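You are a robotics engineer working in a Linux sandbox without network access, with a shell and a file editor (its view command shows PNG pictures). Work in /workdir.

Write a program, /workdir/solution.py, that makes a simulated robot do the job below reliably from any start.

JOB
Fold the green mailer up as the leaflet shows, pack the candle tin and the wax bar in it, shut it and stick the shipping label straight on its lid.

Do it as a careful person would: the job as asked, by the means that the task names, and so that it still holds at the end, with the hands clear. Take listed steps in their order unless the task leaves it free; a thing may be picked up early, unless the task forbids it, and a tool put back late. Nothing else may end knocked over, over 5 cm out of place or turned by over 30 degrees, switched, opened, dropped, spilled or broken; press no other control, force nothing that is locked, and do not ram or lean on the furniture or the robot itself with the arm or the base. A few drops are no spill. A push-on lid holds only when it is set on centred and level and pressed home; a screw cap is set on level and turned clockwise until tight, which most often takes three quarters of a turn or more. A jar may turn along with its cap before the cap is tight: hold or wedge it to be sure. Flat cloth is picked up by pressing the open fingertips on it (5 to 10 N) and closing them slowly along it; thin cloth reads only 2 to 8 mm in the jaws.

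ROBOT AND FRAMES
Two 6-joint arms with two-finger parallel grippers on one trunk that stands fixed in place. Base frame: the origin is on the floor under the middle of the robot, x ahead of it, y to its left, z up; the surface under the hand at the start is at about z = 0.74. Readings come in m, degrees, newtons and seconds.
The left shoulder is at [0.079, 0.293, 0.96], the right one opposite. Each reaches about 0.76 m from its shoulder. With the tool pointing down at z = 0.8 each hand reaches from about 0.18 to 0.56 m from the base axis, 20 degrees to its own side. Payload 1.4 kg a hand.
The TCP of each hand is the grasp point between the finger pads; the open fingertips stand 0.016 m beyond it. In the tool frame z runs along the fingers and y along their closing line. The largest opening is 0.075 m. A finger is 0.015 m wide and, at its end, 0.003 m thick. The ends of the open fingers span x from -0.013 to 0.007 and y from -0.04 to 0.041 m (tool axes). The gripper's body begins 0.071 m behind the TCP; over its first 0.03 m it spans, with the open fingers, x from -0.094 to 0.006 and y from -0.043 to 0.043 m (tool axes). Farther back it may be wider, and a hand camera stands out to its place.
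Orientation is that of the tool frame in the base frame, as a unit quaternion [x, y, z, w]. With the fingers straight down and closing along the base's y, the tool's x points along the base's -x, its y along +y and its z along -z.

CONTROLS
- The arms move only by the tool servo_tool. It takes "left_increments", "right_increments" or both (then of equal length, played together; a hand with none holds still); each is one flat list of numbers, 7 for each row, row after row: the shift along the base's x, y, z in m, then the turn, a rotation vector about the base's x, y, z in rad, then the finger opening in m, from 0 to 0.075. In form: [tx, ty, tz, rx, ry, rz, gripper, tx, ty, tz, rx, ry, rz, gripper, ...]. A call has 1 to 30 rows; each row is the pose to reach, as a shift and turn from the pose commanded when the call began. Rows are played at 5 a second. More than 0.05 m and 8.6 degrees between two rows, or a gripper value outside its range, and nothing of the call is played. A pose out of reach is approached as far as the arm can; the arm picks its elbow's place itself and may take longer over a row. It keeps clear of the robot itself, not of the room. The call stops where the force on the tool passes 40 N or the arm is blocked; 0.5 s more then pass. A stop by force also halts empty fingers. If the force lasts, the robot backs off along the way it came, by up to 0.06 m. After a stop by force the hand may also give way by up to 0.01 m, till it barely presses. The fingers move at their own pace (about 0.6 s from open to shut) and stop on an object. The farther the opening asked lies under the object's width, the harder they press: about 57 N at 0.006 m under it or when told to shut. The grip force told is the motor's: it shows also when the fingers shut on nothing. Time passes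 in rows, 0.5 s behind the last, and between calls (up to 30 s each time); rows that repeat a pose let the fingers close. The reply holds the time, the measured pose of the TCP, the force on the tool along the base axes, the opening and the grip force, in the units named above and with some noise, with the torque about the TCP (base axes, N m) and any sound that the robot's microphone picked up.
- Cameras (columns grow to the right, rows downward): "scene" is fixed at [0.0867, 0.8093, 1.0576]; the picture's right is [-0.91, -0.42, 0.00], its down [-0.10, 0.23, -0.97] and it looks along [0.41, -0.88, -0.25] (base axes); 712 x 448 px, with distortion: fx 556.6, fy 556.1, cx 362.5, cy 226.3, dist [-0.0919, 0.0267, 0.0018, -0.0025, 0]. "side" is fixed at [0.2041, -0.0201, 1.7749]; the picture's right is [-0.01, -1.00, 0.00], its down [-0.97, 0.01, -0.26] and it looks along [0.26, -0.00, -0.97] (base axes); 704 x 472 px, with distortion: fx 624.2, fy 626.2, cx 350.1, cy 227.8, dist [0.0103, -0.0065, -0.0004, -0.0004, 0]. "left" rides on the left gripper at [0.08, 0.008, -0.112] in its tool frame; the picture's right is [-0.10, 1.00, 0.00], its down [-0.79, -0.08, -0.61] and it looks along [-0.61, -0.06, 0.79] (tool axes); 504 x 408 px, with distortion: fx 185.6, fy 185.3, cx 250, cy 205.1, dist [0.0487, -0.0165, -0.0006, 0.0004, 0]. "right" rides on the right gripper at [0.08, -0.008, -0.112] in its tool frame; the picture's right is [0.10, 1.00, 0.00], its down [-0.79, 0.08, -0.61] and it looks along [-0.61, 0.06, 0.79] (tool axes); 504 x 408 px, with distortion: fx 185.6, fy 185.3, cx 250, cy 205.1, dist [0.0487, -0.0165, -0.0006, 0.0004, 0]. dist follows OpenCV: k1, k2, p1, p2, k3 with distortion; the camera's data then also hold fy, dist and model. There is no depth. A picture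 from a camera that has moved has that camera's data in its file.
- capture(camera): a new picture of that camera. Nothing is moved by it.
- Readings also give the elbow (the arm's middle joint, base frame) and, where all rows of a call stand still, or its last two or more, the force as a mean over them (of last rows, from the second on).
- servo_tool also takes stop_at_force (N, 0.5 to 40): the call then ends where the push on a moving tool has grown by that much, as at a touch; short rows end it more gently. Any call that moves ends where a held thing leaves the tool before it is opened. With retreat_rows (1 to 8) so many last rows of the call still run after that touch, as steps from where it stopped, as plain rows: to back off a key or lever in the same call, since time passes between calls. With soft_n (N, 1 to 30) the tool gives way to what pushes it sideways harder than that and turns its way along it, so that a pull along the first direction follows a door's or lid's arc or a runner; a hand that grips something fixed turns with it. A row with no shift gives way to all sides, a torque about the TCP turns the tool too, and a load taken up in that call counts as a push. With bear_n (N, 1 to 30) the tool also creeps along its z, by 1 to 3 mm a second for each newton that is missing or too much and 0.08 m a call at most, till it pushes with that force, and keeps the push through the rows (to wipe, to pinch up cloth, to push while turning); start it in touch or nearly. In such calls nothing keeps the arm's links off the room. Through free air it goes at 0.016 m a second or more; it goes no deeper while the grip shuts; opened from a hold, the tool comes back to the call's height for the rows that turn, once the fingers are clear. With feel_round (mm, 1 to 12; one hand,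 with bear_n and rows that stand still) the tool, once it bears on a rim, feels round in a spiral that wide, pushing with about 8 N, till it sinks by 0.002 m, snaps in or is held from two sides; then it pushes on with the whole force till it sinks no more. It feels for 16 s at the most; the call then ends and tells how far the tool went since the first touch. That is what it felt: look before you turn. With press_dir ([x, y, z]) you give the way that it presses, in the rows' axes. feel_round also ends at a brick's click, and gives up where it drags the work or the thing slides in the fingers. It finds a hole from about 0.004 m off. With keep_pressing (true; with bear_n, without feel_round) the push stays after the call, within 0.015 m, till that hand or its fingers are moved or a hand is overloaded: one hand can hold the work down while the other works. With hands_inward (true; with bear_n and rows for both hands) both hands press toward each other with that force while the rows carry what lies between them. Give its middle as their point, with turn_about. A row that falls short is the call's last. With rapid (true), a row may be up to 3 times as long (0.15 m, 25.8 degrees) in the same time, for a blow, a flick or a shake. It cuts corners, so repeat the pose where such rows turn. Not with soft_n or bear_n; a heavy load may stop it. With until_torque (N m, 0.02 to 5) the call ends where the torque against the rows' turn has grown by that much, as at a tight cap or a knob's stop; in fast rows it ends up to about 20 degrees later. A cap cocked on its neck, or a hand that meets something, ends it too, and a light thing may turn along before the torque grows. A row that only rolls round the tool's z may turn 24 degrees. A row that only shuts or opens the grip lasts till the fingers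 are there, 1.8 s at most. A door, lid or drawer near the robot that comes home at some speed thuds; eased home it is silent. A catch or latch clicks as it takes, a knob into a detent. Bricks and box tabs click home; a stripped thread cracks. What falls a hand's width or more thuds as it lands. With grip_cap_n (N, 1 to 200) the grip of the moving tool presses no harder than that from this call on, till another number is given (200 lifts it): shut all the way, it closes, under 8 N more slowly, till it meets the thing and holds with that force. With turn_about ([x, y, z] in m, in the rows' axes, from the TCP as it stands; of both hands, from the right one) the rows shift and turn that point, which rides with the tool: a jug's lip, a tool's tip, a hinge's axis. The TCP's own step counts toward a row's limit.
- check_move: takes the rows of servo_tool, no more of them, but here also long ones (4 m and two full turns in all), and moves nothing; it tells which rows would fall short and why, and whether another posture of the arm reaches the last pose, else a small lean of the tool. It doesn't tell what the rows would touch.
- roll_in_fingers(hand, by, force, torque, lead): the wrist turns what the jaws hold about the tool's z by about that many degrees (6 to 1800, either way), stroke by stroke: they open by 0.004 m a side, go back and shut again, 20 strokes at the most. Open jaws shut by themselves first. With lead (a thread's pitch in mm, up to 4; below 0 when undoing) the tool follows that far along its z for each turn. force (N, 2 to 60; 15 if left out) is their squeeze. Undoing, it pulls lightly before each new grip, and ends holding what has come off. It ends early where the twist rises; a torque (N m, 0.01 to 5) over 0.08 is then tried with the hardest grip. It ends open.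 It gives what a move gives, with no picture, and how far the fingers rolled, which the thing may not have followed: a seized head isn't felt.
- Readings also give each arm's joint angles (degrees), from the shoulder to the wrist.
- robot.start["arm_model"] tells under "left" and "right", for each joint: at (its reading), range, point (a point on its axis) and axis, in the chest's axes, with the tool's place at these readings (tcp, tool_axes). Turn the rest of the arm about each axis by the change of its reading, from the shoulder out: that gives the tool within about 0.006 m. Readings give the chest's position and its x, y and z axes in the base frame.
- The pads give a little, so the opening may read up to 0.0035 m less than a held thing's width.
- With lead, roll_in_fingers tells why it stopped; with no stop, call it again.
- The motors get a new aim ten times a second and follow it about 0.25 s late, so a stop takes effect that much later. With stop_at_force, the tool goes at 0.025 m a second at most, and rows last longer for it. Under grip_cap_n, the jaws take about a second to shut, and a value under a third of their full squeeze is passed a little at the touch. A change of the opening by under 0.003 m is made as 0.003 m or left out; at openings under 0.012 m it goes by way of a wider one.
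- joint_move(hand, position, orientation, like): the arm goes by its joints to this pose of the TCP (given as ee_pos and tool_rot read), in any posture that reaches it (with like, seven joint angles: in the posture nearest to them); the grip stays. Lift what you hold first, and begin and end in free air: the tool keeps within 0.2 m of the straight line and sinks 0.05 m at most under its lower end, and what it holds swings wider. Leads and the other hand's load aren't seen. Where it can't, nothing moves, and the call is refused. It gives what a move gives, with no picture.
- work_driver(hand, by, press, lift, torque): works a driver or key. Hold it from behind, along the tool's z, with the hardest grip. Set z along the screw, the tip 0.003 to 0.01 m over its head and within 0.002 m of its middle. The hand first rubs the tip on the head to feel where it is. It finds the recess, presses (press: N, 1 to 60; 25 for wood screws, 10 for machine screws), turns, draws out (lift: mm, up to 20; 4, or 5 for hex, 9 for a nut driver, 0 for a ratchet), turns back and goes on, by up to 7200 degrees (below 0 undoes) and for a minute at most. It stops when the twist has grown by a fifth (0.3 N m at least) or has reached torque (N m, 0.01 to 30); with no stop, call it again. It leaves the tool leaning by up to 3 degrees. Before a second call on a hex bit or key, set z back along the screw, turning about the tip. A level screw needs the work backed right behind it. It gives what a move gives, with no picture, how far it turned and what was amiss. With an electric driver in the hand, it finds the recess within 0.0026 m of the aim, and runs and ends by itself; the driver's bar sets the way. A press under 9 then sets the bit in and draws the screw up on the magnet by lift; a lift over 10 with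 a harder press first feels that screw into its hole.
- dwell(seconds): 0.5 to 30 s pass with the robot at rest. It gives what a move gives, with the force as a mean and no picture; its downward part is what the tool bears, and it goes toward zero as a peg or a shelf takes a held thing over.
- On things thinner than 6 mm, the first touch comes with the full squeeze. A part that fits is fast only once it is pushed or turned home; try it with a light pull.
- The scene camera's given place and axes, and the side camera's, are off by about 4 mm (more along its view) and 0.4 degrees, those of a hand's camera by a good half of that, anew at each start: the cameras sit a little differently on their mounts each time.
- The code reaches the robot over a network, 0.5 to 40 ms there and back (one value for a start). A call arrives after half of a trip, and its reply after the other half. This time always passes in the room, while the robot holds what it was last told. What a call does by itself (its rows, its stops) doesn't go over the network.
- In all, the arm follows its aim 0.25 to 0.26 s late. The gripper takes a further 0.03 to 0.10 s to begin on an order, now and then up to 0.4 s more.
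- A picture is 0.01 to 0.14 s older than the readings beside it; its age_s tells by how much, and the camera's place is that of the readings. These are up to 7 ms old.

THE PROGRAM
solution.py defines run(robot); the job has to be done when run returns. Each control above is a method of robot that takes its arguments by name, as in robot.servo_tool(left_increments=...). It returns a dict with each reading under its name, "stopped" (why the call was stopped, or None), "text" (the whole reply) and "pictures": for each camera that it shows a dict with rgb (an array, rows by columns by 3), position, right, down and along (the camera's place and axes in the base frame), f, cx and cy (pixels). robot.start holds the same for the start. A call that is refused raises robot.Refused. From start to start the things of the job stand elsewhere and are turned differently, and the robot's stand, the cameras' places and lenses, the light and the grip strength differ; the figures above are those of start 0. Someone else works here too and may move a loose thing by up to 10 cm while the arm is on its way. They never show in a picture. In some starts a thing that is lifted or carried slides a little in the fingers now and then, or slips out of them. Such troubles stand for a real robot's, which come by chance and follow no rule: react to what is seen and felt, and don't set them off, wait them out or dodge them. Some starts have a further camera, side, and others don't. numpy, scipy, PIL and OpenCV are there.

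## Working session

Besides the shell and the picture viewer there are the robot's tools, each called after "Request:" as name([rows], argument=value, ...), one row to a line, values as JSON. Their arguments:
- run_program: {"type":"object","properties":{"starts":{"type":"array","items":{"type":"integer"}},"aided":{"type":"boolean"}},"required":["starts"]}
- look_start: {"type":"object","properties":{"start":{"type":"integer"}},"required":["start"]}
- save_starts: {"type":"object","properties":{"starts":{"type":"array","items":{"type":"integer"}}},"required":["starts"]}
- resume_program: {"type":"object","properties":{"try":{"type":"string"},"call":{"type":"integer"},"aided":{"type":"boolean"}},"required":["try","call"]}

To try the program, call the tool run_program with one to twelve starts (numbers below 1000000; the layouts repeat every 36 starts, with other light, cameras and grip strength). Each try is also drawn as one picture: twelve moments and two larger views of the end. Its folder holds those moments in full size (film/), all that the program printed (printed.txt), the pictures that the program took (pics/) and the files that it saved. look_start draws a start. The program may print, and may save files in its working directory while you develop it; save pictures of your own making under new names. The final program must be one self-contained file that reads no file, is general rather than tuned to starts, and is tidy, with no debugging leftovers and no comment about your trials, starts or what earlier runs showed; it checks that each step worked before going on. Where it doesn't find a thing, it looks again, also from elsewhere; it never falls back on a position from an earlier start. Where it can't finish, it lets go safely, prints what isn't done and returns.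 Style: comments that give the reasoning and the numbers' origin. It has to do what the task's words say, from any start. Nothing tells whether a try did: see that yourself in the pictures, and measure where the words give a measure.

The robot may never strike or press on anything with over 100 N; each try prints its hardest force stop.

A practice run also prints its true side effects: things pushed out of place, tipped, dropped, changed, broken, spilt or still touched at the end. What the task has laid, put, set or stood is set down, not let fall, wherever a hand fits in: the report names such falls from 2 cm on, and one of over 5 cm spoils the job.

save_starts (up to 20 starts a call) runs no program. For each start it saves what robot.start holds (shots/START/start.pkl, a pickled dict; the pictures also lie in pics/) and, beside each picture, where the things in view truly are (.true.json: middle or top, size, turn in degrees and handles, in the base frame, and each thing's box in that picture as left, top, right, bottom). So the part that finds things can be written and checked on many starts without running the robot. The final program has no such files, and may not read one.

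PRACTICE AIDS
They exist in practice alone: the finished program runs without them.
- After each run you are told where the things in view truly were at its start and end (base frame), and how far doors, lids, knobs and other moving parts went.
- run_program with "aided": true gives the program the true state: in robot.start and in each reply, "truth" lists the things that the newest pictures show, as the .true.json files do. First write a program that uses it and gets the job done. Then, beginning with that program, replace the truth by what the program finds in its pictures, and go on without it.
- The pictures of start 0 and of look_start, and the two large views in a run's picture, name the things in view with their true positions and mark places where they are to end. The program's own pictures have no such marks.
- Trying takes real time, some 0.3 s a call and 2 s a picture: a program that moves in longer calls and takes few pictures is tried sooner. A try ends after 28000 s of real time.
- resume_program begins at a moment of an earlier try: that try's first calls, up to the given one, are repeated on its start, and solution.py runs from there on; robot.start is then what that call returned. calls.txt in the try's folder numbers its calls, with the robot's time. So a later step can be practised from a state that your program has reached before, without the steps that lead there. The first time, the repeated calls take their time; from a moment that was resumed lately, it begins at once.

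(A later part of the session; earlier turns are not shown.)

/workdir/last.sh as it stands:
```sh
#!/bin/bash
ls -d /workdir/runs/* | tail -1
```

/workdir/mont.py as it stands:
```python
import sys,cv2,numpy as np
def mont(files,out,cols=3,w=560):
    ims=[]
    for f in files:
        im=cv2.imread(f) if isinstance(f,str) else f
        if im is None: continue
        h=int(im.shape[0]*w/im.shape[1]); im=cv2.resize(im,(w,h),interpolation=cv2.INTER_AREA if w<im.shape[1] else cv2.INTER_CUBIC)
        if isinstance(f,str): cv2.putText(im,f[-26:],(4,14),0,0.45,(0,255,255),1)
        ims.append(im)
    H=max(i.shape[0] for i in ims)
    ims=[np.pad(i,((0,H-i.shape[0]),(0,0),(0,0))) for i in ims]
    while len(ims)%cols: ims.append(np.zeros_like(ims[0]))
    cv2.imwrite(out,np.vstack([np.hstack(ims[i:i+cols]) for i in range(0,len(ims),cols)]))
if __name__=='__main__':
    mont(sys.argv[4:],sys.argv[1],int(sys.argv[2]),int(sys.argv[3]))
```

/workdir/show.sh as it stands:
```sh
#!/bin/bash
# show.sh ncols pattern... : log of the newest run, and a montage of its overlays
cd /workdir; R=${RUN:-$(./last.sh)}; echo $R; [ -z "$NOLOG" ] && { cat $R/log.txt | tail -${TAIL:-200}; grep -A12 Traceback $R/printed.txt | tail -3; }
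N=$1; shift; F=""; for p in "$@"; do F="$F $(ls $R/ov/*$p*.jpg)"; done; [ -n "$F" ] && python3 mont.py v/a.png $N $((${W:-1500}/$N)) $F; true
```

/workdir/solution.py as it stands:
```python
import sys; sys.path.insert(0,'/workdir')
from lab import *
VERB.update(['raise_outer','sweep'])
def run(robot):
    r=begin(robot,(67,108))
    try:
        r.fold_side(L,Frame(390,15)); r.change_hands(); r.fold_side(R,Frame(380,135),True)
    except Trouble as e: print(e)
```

```bash
cd /workdir && ./show.sh 3 | cut -c1-120
```

```text
/workdir/runs/068_start26
  see 113 follow:70 565  err(0 3 1 0 -0 0) F=69 Rfe=20 B=50 (387 12 -0 0 -2)
  see 129 follow:70 715 Lfe=68/74? err(1 3 1 -0 -0 0) Lfe=74
MARK 141
  see 144 follow:70 561 Lfe=68/74? Lwing=0/33 err(0 2 0 0 -0 -0) Lbe=66 Lwing=33 Rout=2 B=54
 t 146 r(-62 -102 153) F(-1 1 -2) l(-13 210 24) F(0 -1 1) F=34 Rout=-2 B=50 (379 -51 88 33 -3)
 t 147 r(-70 -39 153) F(-3 -3 -1) l(-7 203 21) F(1 0 -1) (371 13 88 33 -1)
 t 148 r(-70 -51 109) F(-2 -2 2) l(-0 187 18) F(6 5 -4) Lin=8 F=40 Ltop=9 Lout=8 (370 -3 42 30 -2)
 t 149 r(-66 -46 81) F(-0 -2 1) l(-7 163 21) F(4 3 -2) Lin=19 Ltop=21 F=47 Lout=14 B=48 (381 2 22 23 -3)
 t 150 r(-59 -40 60) F(-2 -1 4) l(-7 149 27) F(4 5 -1) Ltop=29 Lin=16 Lout=19 F=56 Rout=0 (392 9 10 12 -5)
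 t 151 r(-59 -40 51) F(-4 -2 2) l(-6 136 38) F(4 2 -2) Ltop=17 Lin=9 Lout=38 F=62 (394 9 6 6 -5)
 t 152 r(-59 -39 50) F(-5 -3 4) l(-6 119 49) F(2 2 -3) Ltop=11 Lout=57 Lin=6
 t 153 r(-60 -40 48) F(-5 -2 1) l(-7 100 54) F(0 2 -3) Lfe=84 Lout=80 Lbe=82
MARK 159
turned 160 r(-50 -39 44) lag(-1 3 3) F(-2 -2 4) g2/58N | Lfe=87 F=84 (395 8 0 0 -6)
 t 161 l(1 99 106) F(-1 2 -2) Ltop=13 Lout=79
 t 162 l(-6 78 107) F(-1 0 -1) Lin=9 Ltop=17 Lout=87 Lbe=88
 t 163 l(-5 82 92) F(-3 2 2) Lin=14 Ltop=26 Lout=90 Lfe=90 Lbe=90
 t 164 l(-6 78 75) F(-3 1 2) Ltop=49 Lin=18
turned 165 r(-63 -38 41) lag(2 2 2) F(1 1 5) g2/58N | F=68
 t 166 l(-3 77 59) F(-4 3 3) Ltop=78 Lout=87 Lbe=88
 t 167 l(-5 75 47) F(-0 1 4) Ltop=95 Lin=21 Lfe=88
 t 168 l(-5 72 34) F(-2 1 2) Lin=30 Ltop=101
 t 169 l(-5 73 25) F(0 -0 3) Lin=44
 t 170 l(-5 77 17) F(-4 1 3) Lin=56
 t 171 l(-5 79 17) F(-1 -1 4) Lin=65 Ltop=97
  STOP 172 sweep:245 (left hand): held thing left tool; commanded p
 t 173 l(-2 86 21) F(1 -4 -7) Lin=94 Ltop=77
pinch 174 l(-4 94 28) lag(1 3 1) F(-2 0 -4) g9/25N | Lin=105 Lout=90 Ltop=75 Lfe=90 Lbe=90 (395 15 2 1 -4)
pinch 175 l(-5 95 28) lag(1 0 0) F(0 -1 -2) g14/0N | Lin=101 Ltop=79
pinch 176 l(-5 92 28) lag(1 -0 -1) F(5 -3 1) g9/27N | 
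down 177 l(-5 92 26) lag(2 -1 0) F(2 -1 12) g9/27N | 
down 178 l(-6 92 25) lag(2 -1 -2) F(-2 0 13) g9/27N | 
down 179 l(-6 92 24) lag(2 -1 -3) F(-1 0 18) g9/27N | 
down 180 l(-6 92 24) lag(2 -1 -5) F(1 0 21) g9/27N | 
  EXTRA 181 latch:280 {'heard': 'click'}
down 181 l(-8 93 22) lag(4 -2 -6) F(2 -0 24) g9/27N | 
MARK 184
  see 188 follow:70 512  err(1 4 1 -0 -0 -0) 
grip 191 l(-60 52 39) lag(4 -3 3) F(-2 2 2) g2/58N | 
MARK 195
  see 200 follow:70 531  err(0 3 -0 0 -0 0) (382 136 -0 0 2)
  see 216 follow:70 549  err(0 3 -1 -0 0 1) 
MARK 228
  see 231 follow:70 514  err(0 3 0 -0 0 0) Rbe=72 Rfe=73 (379 135 -0 0 1)
 t 233 l(-66 116 153) F(-0 -0 -4) r(-8 -208 26) F(0 0 1) (375 200 114 1 3)
 t 234 l(-69 51 154) F(-0 2 1) r(-5 -203 25) F(-0 -1 0) (371 130 116 1 0)
 t 235 l(-68 56 114) F(-2 0 2) r(-5 -181 25) F(-2 -4 2) Rin=6 Rtop=7 Rout=9 (371 138 72 2 2)
 t 236 l(-69 58 83) F(-1 2 -0) r(-6 -161 27) F(-1 -3 2) Rtop=13 Rin=12 Rout=20 (370 141 38 3 2)
 t 237 l(-63 56 58) F(-1 2 0) r(-4 -149 27) F(-2 -2 3) Rout=33 (377 137 16 2 2)
 t 238 l(-59 53 49) F(-1 1 1) r(-3 -136 34) F(1 -2 -1) Rout=42 Rin=10 (382 136 8 1 2)
 t 239 l(-59 53 49) F(-1 3 1) r(-2 -119 47) F(1 -2 -1) Rtop=3 Rout=61 Rin=3 Rfe=75
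 t 240 l(-58 52 50) F(-1 1 -1) r(-3 -99 56) F(-2 -2 2) Rtop=1 Rout=88 Rfe=88 Rin=1 Rbe=88
MARK 249
turned 250 l(-56 56 48) lag(7 -6 5) F(3 2 -1) g2/58N | Rout=83 F=89 Rbe=84 (383 136 2 3 3)
 t 251 r(-7 -100 102) F(1 -0 -2) Rout=86 Rbe=87
 t 252 r(-7 -80 108) F(-4 -4 -0) Rin=10 Rtop=11 Rout=90 Rfe=90 Rbe=90
 t 253 r(-6 -82 92) F(-5 -4 1) Rin=13 Rtop=32
 t 254 r(-6 -78 75) F(-4 -3 2) Rtop=59
 t 255 r(-7 -77 58) F(-5 -4 2) Rtop=86 Rout=89 Rbe=88
 t 256 r(-5 -75 46) F(-6 -5 3) Rtop=91 Rin=26 Rout=87
 t 257 r(-5 -73 34) F(-5 -4 2) Rin=32 Rtop=99 Rout=88 Ltop=80
 t 258 r(-4 -74 25) F(-5 -4 2) Rin=44
 t 259 r(-4 -78 18) F(-6 -5 2) Rin=57
 t 260 r(-3 -83 17) F(-7 -5 2) Rin=74 Rtop=90
  STOP 261 sweep:245 (right hand): held thing left tool; commanded 
 t 262 r(-5 -86 19) F(-2 -1 0) Rin=95 Rtop=76
pinch 263 r(-5 -93 22) lag(-1 -4 2) F(-3 -4 -2) g10/3N | Rin=109 Rtop=71 (382 132 4 3 2)
pinch 264 r(-4 -94 25) lag(-2 -1 2) F(-3 -3 -2) g14/1N | Rin=101 Rtop=78
pinch 265 r(-6 -92 26) lag(-0 -0 2) F(4 3 -0) g9/27N | Rout=90
down 266 r(-5 -92 23) lag(-1 0 4) F(0 0 7) g9/28N | Rbe=90
down 267 r(-5 -92 23) lag(-1 -0 2) F(-4 -4 9) g9/29N | 
down 268 r(-5 -92 22) lag(-1 -0 0) F(3 2 15) g9/29N | 
  EXTRA 269 latch:280 {'heard': 'click'}
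down 269 r(-6 -91 21) lag(-0 -1 -2) F(2 2 16) g9/29N | Rtop=80
MARK 272
```

```bash
cd /workdir; tail -n +4 runs/054*/solution.py; cut -c1-130 runs/054*/log.txt | tail -12
```

```text
    r=begin(robot,(53,178)); r.belief.x[r.belief.at['x']]=385;r.belief.x[r.belief.at['y']]=10; f=r.box()
    r.move({R:[r.wall_grip(f.shifted(-60),89,load=-3*Z)]}); r.belief.x[r.belief.at['x']]=327; r.belief.x[r.belief.at['y']]=13; f=r.box()
    names = 'Lout', 'Ltop', 'Lin', 'F', 'B','Lbe','lid','tuck'
    def behind(a,v=62,off=10,h=158):
        p=vec(46.5+h*cos(a)+off*sin(a),v,h*sin(a)-off*cos(a)+1)
        return f.pose(p,tool(L,60,15-(a-40)/5,0),SHUT)
    r.move({L:[f.pose((0,170,150),tool(L,20),SHUT),f.pose((120,180,150),tool(L,55,15),SHUT),behind(38,170,35,165),behind(38,62,35,165)]})
    st('in',L); snap('scene')
    trace({L:[behind(a) for a in (45,55,65,72,78,84,90,96,102,90,80,70,60)]},*names)
    snap('scene')
  t 184 l(127 64 134) F(5 0 -2) Ltop=80 F=90 B=61 Lbe=89 lid=4 tuck=0 (349 10 2 3 -3)
  t 185 l(110 64 143) F(5 1 -2) Ltop=80 F=90 B=67 Lbe=89 lid=5 tuck=0 (349 10 4 4 -3)
  t 186 l(92 64 148) F(6 2 -3) Ltop=80 F=90 B=73 Lbe=89 lid=6 tuck=0 (349 10 4 4 -3)
  t 187 l(76 64 152) F(6 0 -2) Ltop=80 F=91 B=76 Lbe=89 lid=9 tuck=0 (349 10 4 5 -3)
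  t 188 l(62 65 153) F(6 1 -2) Ltop=80 F=91 B=76 Lbe=89 lid=15 tuck=0 (348 11 4 6 -3)
  t 189 l(49 64 153) F(6 2 -3) Ltop=80 F=91 B=76 Lbe=90 lid=23 tuck=0 (348 11 4 6 -3)
  t 190 l(28 64 152) F(6 -0 -2) Ltop=80 F=91 B=91 Lbe=89 lid=12 tuck=0 (347 11 4 5 -3)
  t 191 l(59 63 156) F(-4 -1 0) Ltop=80 F=90 B=91 lid=8 tuck=0 (347 11 2 3 -3)
  t 192 l(85 62 152) F(-4 -0 0) Ltop=80 F=89 B=91 lid=8 tuck=0 (347 11 2 3 -3)
  t 193 l(109 62 144) F(-5 -1 1) Ltop=80 F=89 B=91 lid=8 tuck=0 (347 11 2 3 -3)
  t 194 l(136 62 131) F(-5 -1 2) F=89 B=91 lid=8 tuck=0 (346 11 2 3 -3)
  snap 195 F=89 Rfe=20 B=91 lid=8 Lfe=89 (346 11 2 3 -3)
```

```bash
cd /workdir; ls; wc -l src/*.py lab.py; cat src/a_model.py
```

```text
__pycache__
armfit.py
armfit2.py
cfit.py
cfit0.py
dev.py
dry.py
exp_a.py
exp_b.py
exp_c.py
geo.py
ident.py
kin.py
kin0.py
lab.py
last.sh
lay.py
laymap.py
mont.py
pics
pnp0.py
replay.py
resid.py
runs
shots
show.sh
solution.py
spheres.pkl
src
start0
summ.py
t_fric.py
t_see.py
t_stiff.py
tips.py
v
  181 src/a_model.py
  274 src/b_see.py
  174 src/c_move.py
  314 src/d_job.py
   92 lab.py
 1035 total
"""Fold the green mailer, pack it, shut it and label it.

Lengths are in mm and angles in degrees, except at the robot's interface.  The box frame has
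its origin under the middle of the floor panel, u towards the lid, v to the left, z up.
"""
import re
from collections import namedtuple

import cv2
import numpy as np
from scipy.ndimage import map_coordinates
from scipy.spatial.transform import Rotation

L, R = "left", "right"
SIGN = {L: 1, R: -1}
OTHER = {L: R, R: L}
X, Y, Z = np.eye(3)
TABLE = 740.0


class Trouble(Exception):
    """A step did not work and could not be put right."""


def vec(*a):
    return np.array(a, float)


def unit(a):
    return a / np.linalg.norm(a, axis=-1, keepdims=True)


def sin(a):
    return np.sin(np.radians(a))


def cos(a):
    return np.cos(np.radians(a))


def rot(v):
    """Matrix of a rotation vector in degrees."""
    return cv2.Rodrigues(np.radians(v))[0]


def rotvec(m):
    return np.degrees(Rotation.from_matrix(m).as_rotvec())


# ------------------------------------------------------------------------------ the blank

def blank_panels():
    """(name, parent, point on the crease, direction away from it, outline) of each panel.

    The outlines were measured in rectified hand-camera pictures of the flat blank.
    """
    def whole(half):
        return half + [(u, -v) for u, v in half[::-1]]

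    panels = [
        ("floor", None, (0, 0), (1, 0), whole([(46.5, 93), (-46.5, 93)])),
        ("front", "floor", (-46.5, 0), (-1, 0),
         whole([(-46.5, 90), (-109.5, 90), (-109.5, 11), (-101, 7), (-98.5, 0.1)])),
        ("back", "floor", (46.5, 0), (1, 0), whole([(109.5, 90), (46.5, 90)])),
        ("lid", "back", (109.5, 0), (1, 0), whole([(199, 82.5), (109.5, 82.5)])),
        ("tuck", "lid", (199, 0), (1, 0),
         whole([(255, 57), (253.5, 64.7), (249, 71), (242.7, 75.5), (235, 77), (199, 77)])),
    ]
    ear = [(106, 90), (106, 108), (91, 132), (52, 132), (50, 128), (50, 90)]
    wing = [(191, 82.5), (173, 136), (148, 136), (136, 127), (125, 115), (116, 100), (111, 82.5)]
    for side, s in SIGN.items():
        for name, parent, v0, outline in (
                ("front ear", "front", 90, [(-u, v) for u, v in ear[::-1]]),
                ("back ear", "back", 90, ear),
                ("wing", "lid", 82.5, wing),
                ("outer", "floor", 93, [(48, 93), (48, 156), (-48, 156), (-48, 93)]),
                ("top", side + " outer", 156, [(44, 156), (44, 163), (-44, 163), (-44, 156)]),
                ("inner", side + " top", 163, [(44, 163), (41.5, 224), (-41.5, 224), (-44, 163)])):
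            panels.append((f"{side} {name}", parent, (0, s * v0), (0, s),
                           [(u, s * v) for u, v in outline[::s]]))
    return panels


PANELS = blank_panels()
PANEL = {p[0]: k for k, p in enumerate(PANELS)}
HALF_CARD = 1.5
CHART_ZERO = 260


def blank_chart():
    """The flat blank as a picture of panel numbers, a pixel a mm, -1 where there is no card."""
    chart = np.full((2 * CHART_ZERO, 2 * CHART_ZERO), -1, np.int16)
    for k, panel in enumerate(PANELS):
        corners = np.round((np.array(panel[4])[:, ::-1] + CHART_ZERO) * 16).astype(np.int32)
        cv2.fillPoly(chart, [corners], k, shift=4)
    return chart


def blank_rim(spacing=4.0):
    """Points along the panels' borders: panel number, place and outward direction."""
    rim = []
    for k, panel in enumerate(PANELS):
        corners = np.c_[panel[4], np.zeros(len(panel[4]))]
        for a, b in zip(corners, np.roll(corners, -1, 0)):
            n = int(np.linalg.norm(b - a) / spacing)
            rim += [(k, a + (b - a) * (i + 1) / (n + 1), np.cross(unit(b - a), Z))
                    for i in range(n if n > 1 else 0)]
    return [np.array(column) for column in zip(*rim)]


CHART = blank_chart()
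RIM_PANEL, RIM, RIM_OUT = blank_rim()


def panel_poses(box, creases):
    """Rotation and shift that take each panel from the flat blank into the base frame."""
    turn = rot(box[5] * Z) @ rot(vec(box[3], box[4], 0))
    turns, shifts = [turn], [box[:3] + HALF_CARD * turn[:, 2]]
    for (_, parent, point, (du, dv), _), angle in zip(PANELS[1:], creases):
        k, point = PANEL[parent], vec(*point, 0)
        turns.append(turns[k] @ rot(angle * vec(dv, -du, 0)))
        shifts.append(shifts[k] + (turns[k] - turns[-1]) @ point)
    return np.array(turns), np.array(shifts)


def meets_card(eye, rays, poses):
    """Which of these lines of sight meet the card."""
    hit = np.zeros(len(rays), bool)
    for k, (turn, shift) in enumerate(zip(*poses)):
        start, way = (eye - shift) @ turn, rays @ turn
        for face in (-HALF_CARD, HALF_CARD):
            far = (face - start[2]) / (way[:, 2] + 1e-12)
            uv = start[:2] + far[:, None] * way[:, :2] + CHART_ZERO + 0.5
            uv = np.clip(uv, 0, 2 * CHART_ZERO - 1).astype(int)
            hit |= (far > 0) & (CHART[uv[:, 0], uv[:, 1]] == k)
    return hit


# ------------------------------------------------------------------------------ the arms

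TIP = vec(0, 0, 16)


def joint_axes(hand, place, turn):
    """Axes of the six joints and a point on each, with the tool at this pose.

    The link lengths are those of the robot's arm model; the elbow is always up.
    """
    shoulder = vec(60, 300 * SIGN[hand], 960)
    wrist = place + turn @ vec(-44, 0, -166.6)
    out = unit((wrist - shoulder) * vec(1, 1, 0))
    across = np.cross(Z, out)
    down = unit(turn[:, 2] - (turn[:, 2] @ across) * across)
    upper, lower = shoulder + 20 * out, wrist - 74 * down
    span = np.linalg.norm(lower - upper)
    bend = np.arccos(np.clip((264 ** 2 + span ** 2 - 252.2 ** 2) / (2 * 264 * span), -1, 1))
    elbow = upper + 264 * rot(-np.degrees(bend) * across) @ unit(lower - upper)
    axes = [Z, across, across, across, np.cross(down, across), turn[:, 2]]
    return np.array(axes), np.array([shoulder, upper, elbow, lower, wrist, wrist])


def bent(axes, points, errors):
    """Rotation and shift of the hand when the joints are off by these errors."""
    turn, shift = np.eye(3), np.zeros(3)
    for axis, point, error in list(zip(axes, points, errors))[::-1]:
        step = rot(axis * error)
        turn, shift = step @ turn, step @ (shift - point) + point
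    return turn, shift


def strain(axes, points, tip, force):
    """By how much the soft joints lag their command when the fingertips push with this force."""
    stiffness = vec(4, 3.5, 2.5, 0.35, 0.3, 0.16)  # N m a degree, from the readings under load
    return np.cross(axes, tip - points) @ force / 1000 / stiffness


def overshot(hand, place, turn, force):
    """The command that makes the fingertips push with this force at this pose."""
    axes, points = joint_axes(hand, place, turn)
    extra, shift = bent(axes, points, strain(axes, points, place + turn @ TIP, force))
    return extra @ place + shift, extra @ turn
```

```bash
cd /workdir; cat src/c_move.py
```

```text
# ------------------------------------------------------------------------------ moving

# TCP, orientation, opening, and the force in N that the fingertips push with there.
Way = namedtuple("Way", "place turn gap load")
MOST_TRIM = vec(12, 12, 10, 4, 4, 4)


def tool(hand, side=0, ahead=0, twist=0):
    """Orientation of a hand that points down, its wrist leaning to its own side and back.

    With twist 0 the jaws close along v and the fingers' broad backs face the lid; with twist 90
    they close along u and the backs face the other hand.
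    """
    s = SIGN[hand]
    return rot(-ahead * Y) @ rot(-s * side * X) @ rot(-s * twist * Z) @ np.diag([-1.0, 1, -1])


class Frame:
    """A level frame on the table: where the box is, or where it is to be."""

    def __init__(self, x, y, yaw=0.0, lift=0.0):
        self.origin, self.yaw, self.turn = vec(x, y, TABLE + lift), yaw, rot(yaw * Z)
        self.u, self.v = self.turn[:, 0], self.turn[:, 1]

    def at(self, u, v, z=0):
        return self.origin + self.turn @ vec(u, v, z)

    def local(self, point):
        return (point - self.origin) @ self.turn

    def shifted(self, u=0, v=0, z=0):
        x, y, height = self.at(u, v, z)
        return Frame(x, y, self.yaw, height - TABLE)

    def pose(self, point, turn, gap, part=TIP, load=(0, 0, 0)):
        """Waypoint that has this part of the tool at this point."""
        return Way(self.at(*point) - self.turn @ turn @ part, self.turn @ turn, gap,
                   self.turn @ vec(*load))


class Rig:
    """The robot's controls, in true poses."""

    def __init__(self, robot):
        self.robot = robot
        self.read, self.force, self.width, self.holds = {}, {}, {}, {}
        self.clicks, self.trim = 0, {hand: np.zeros(6) for hand in SIGN}
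        self.note(robot.start)
        self.belief = Belief(self.read)
        self.aim = {hand: (*self.read[hand], self.width[hand]) for hand in SIGN}
        self.goal = {hand: Way(*self.aim[hand], np.zeros(3)) for hand in SIGN}
        self.fixed = [name for name in robot.start["pictures"] if name not in SIGN]

    def note(self, reply):
        self.reply = reply
        self.clicks += "click" in str(reply.get("heard"))
        for hand in SIGN:
            self.read[hand] = (1000 * vec(*reply[hand + "_ee_pos"]),
                               Rotation.from_quat(reply[hand + "_tool_rot"]).as_matrix())
            self.force[hand] = vec(*reply[hand + "_force"])
            self.width[hand] = 1000 * reply[hand + "_finger_gap"]

    def point(self, hand, part=TIP):
        """Where this part of the tool truly is."""
        place, turn = self.belief.true_pose(hand, *self.read[hand], self.goal[hand].load)
        return place + turn @ part

    def box(self):
        return Frame(self.belief["x"], self.belief["y"], self.belief["yaw"])

    def play(self, ways, step=30.0, **options):
        """Take the hands through these waypoints, as read, together; tells if they got through."""
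        rows = {hand: [self.aim[hand]] for hand in ways}
        for goals in zip(*ways.values()):
            self.goal.update(zip(ways, goals))
            legs = {}
            for hand, goal in zip(ways, goals):
                place, turn = overshot(hand, goal.place, goal.turn, goal.load)
                last = rows[hand][-1]
                legs[hand] = place - last[0], rotvec(turn @ last[1].T), goal.gap - last[2]
            count = 1 + int(max(max(np.linalg.norm(shift) / step, np.linalg.norm(turn) / 7)
                                for shift, turn, _ in legs.values()))
            for hand, (shift, turn, opening) in legs.items():
                place, first, gap = rows[hand][-1]
                rows[hand] += [(place + f * shift, rot(f * turn) @ first, gap + f * opening)
                               for f in np.arange(1, count + 1) / count]
        return self.send({hand: rows[hand][1:] for hand in ways}, options)

    def send(self, rows, options):
        """Play these (place, turn, opening) rows, in as many calls as it takes."""
        while any(rows.values()):
            for hand in rows:
                place, turn, _ = self.aim[hand]
                options[hand + "_increments"] = [
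                    float(x) for row in rows[hand][:30]
                    for x in (*(row[0] - place) / 1000, *np.radians(rotvec(row[1] @ turn.T)),
                              np.clip(row[2] / 1000, 0, 0.075))]
                self.aim[hand] = rows[hand][:30][-1]
            self.note(self.robot.servo_tool(**options))
            stop, done = self.reply["stopped"], 30
            if stop:  # both arms now take their measured pose for their command
                wanted = dict(self.aim)
                self.aim = {hand: (*self.read[hand], self.aim[hand][2]) for hand in SIGN}
                row = re.search(r"row (\d+) \((\w+) hand\): the held thing left", stop)
                if not row or row[2] in self.holds:
                    self.goal = {hand: Way(*self.aim[hand], np.zeros(3)) for hand in SIGN}
                    return False
                # Card that was only caught between the jaws has come free: go on.
                count, done = len(next(iter(rows.values()))), max(0, int(row[1]) - 2)
                rows = {hand: rows.get(hand, [wanted[hand]] * count) for hand in SIGN}
            rows = {hand: rows[hand][done:] for hand in rows}
        return True

    def as_read(self, hand, way):
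        return Way(*self.belief.read_pose(hand, way.place, way.turn, way.load), way.gap, way.load)

    def move(self, ways, **options):
        """Take the hands through these true waypoints: {hand: [Way, ...]}."""
        self.trim.update({hand: np.zeros(6) for hand in ways})
        return self.play({hand: [self.as_read(hand, way) for way in ways[hand]] for hand in ways},
                         **options)

    def nudge(self, hand, shift=0.0, **changes):
        """Go on from the last waypoint by this shift, or with another gap or load."""
        goal = self.goal[hand]
        return self.play({hand: [goal._replace(place=goal.place + shift, **changes)]})

    def track(self, ways, gain=0.6, **options):
        """Like move, but each waypoint makes up for part of the lag at the one before.

        Friction and weight leave the tool up to 10 mm behind.  Only for light pushes.
        """
        for step in zip(*ways.values()):
            aims = {hand: self.as_read(hand, way) for hand, way in zip(ways, step)}
            if not self.play({hand: [aim._replace(place=aim.place + self.trim[hand][:3],
                                                  turn=rot(self.trim[hand][3:]) @ aim.turn)]
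                              for hand, aim in aims.items()}, **options):
                return False
            for hand, aim in aims.items():
                lag = np.r_[aim.place - self.read[hand][0], rotvec(aim.turn @ self.read[hand][1].T)]
                self.trim[hand] = (self.trim[hand] + gain * lag).clip(-MOST_TRIM, MOST_TRIM)
            tline(*aims)  #dbg
        return True

    def settle(self, goals, rounds=2):
        """Go to these poses in free air, and make up for the lag."""
        self.trim.update({hand: np.zeros(6) for hand in goals})
        self.track({hand: [way] * (1 + rounds) for hand, way in goals.items()}, 0.8)

    def press(self, hand, force, step=1.5, most=21):
        """Lower a hand in small steps till it touches, then press down with this force."""
        for _ in range(int(most / step)):
            self.nudge(hand, -step * Z)
            if self.force[hand][2] > 6.5:  # going down through free air reads 2 to 4 N
                place, turn = self.read[hand]
                return self.play({hand: [Way(place, turn, self.goal[hand].gap, -force * Z)]})
        return False

    def picture(self, camera):
        pic = Picture(camera, self.robot.capture(camera=camera)["pictures"][camera])
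        if camera in SIGN:
            self.belief.take_in(pic, *self.read[camera], self.goal[camera].load)
        else:
            self.belief.take_in(pic)
        return pic

    def look(self, *cameras, slid=0.0):
        """Fit the box in new pictures; it may have slid by so many mm since the last ones."""
        self.belief.loosen("box", vec(slid, slid, 0, 0, 0, slid / 3))
        pics = [self.picture(camera) for camera in cameras]
        self.belief.fit(pics)
        return pics
```

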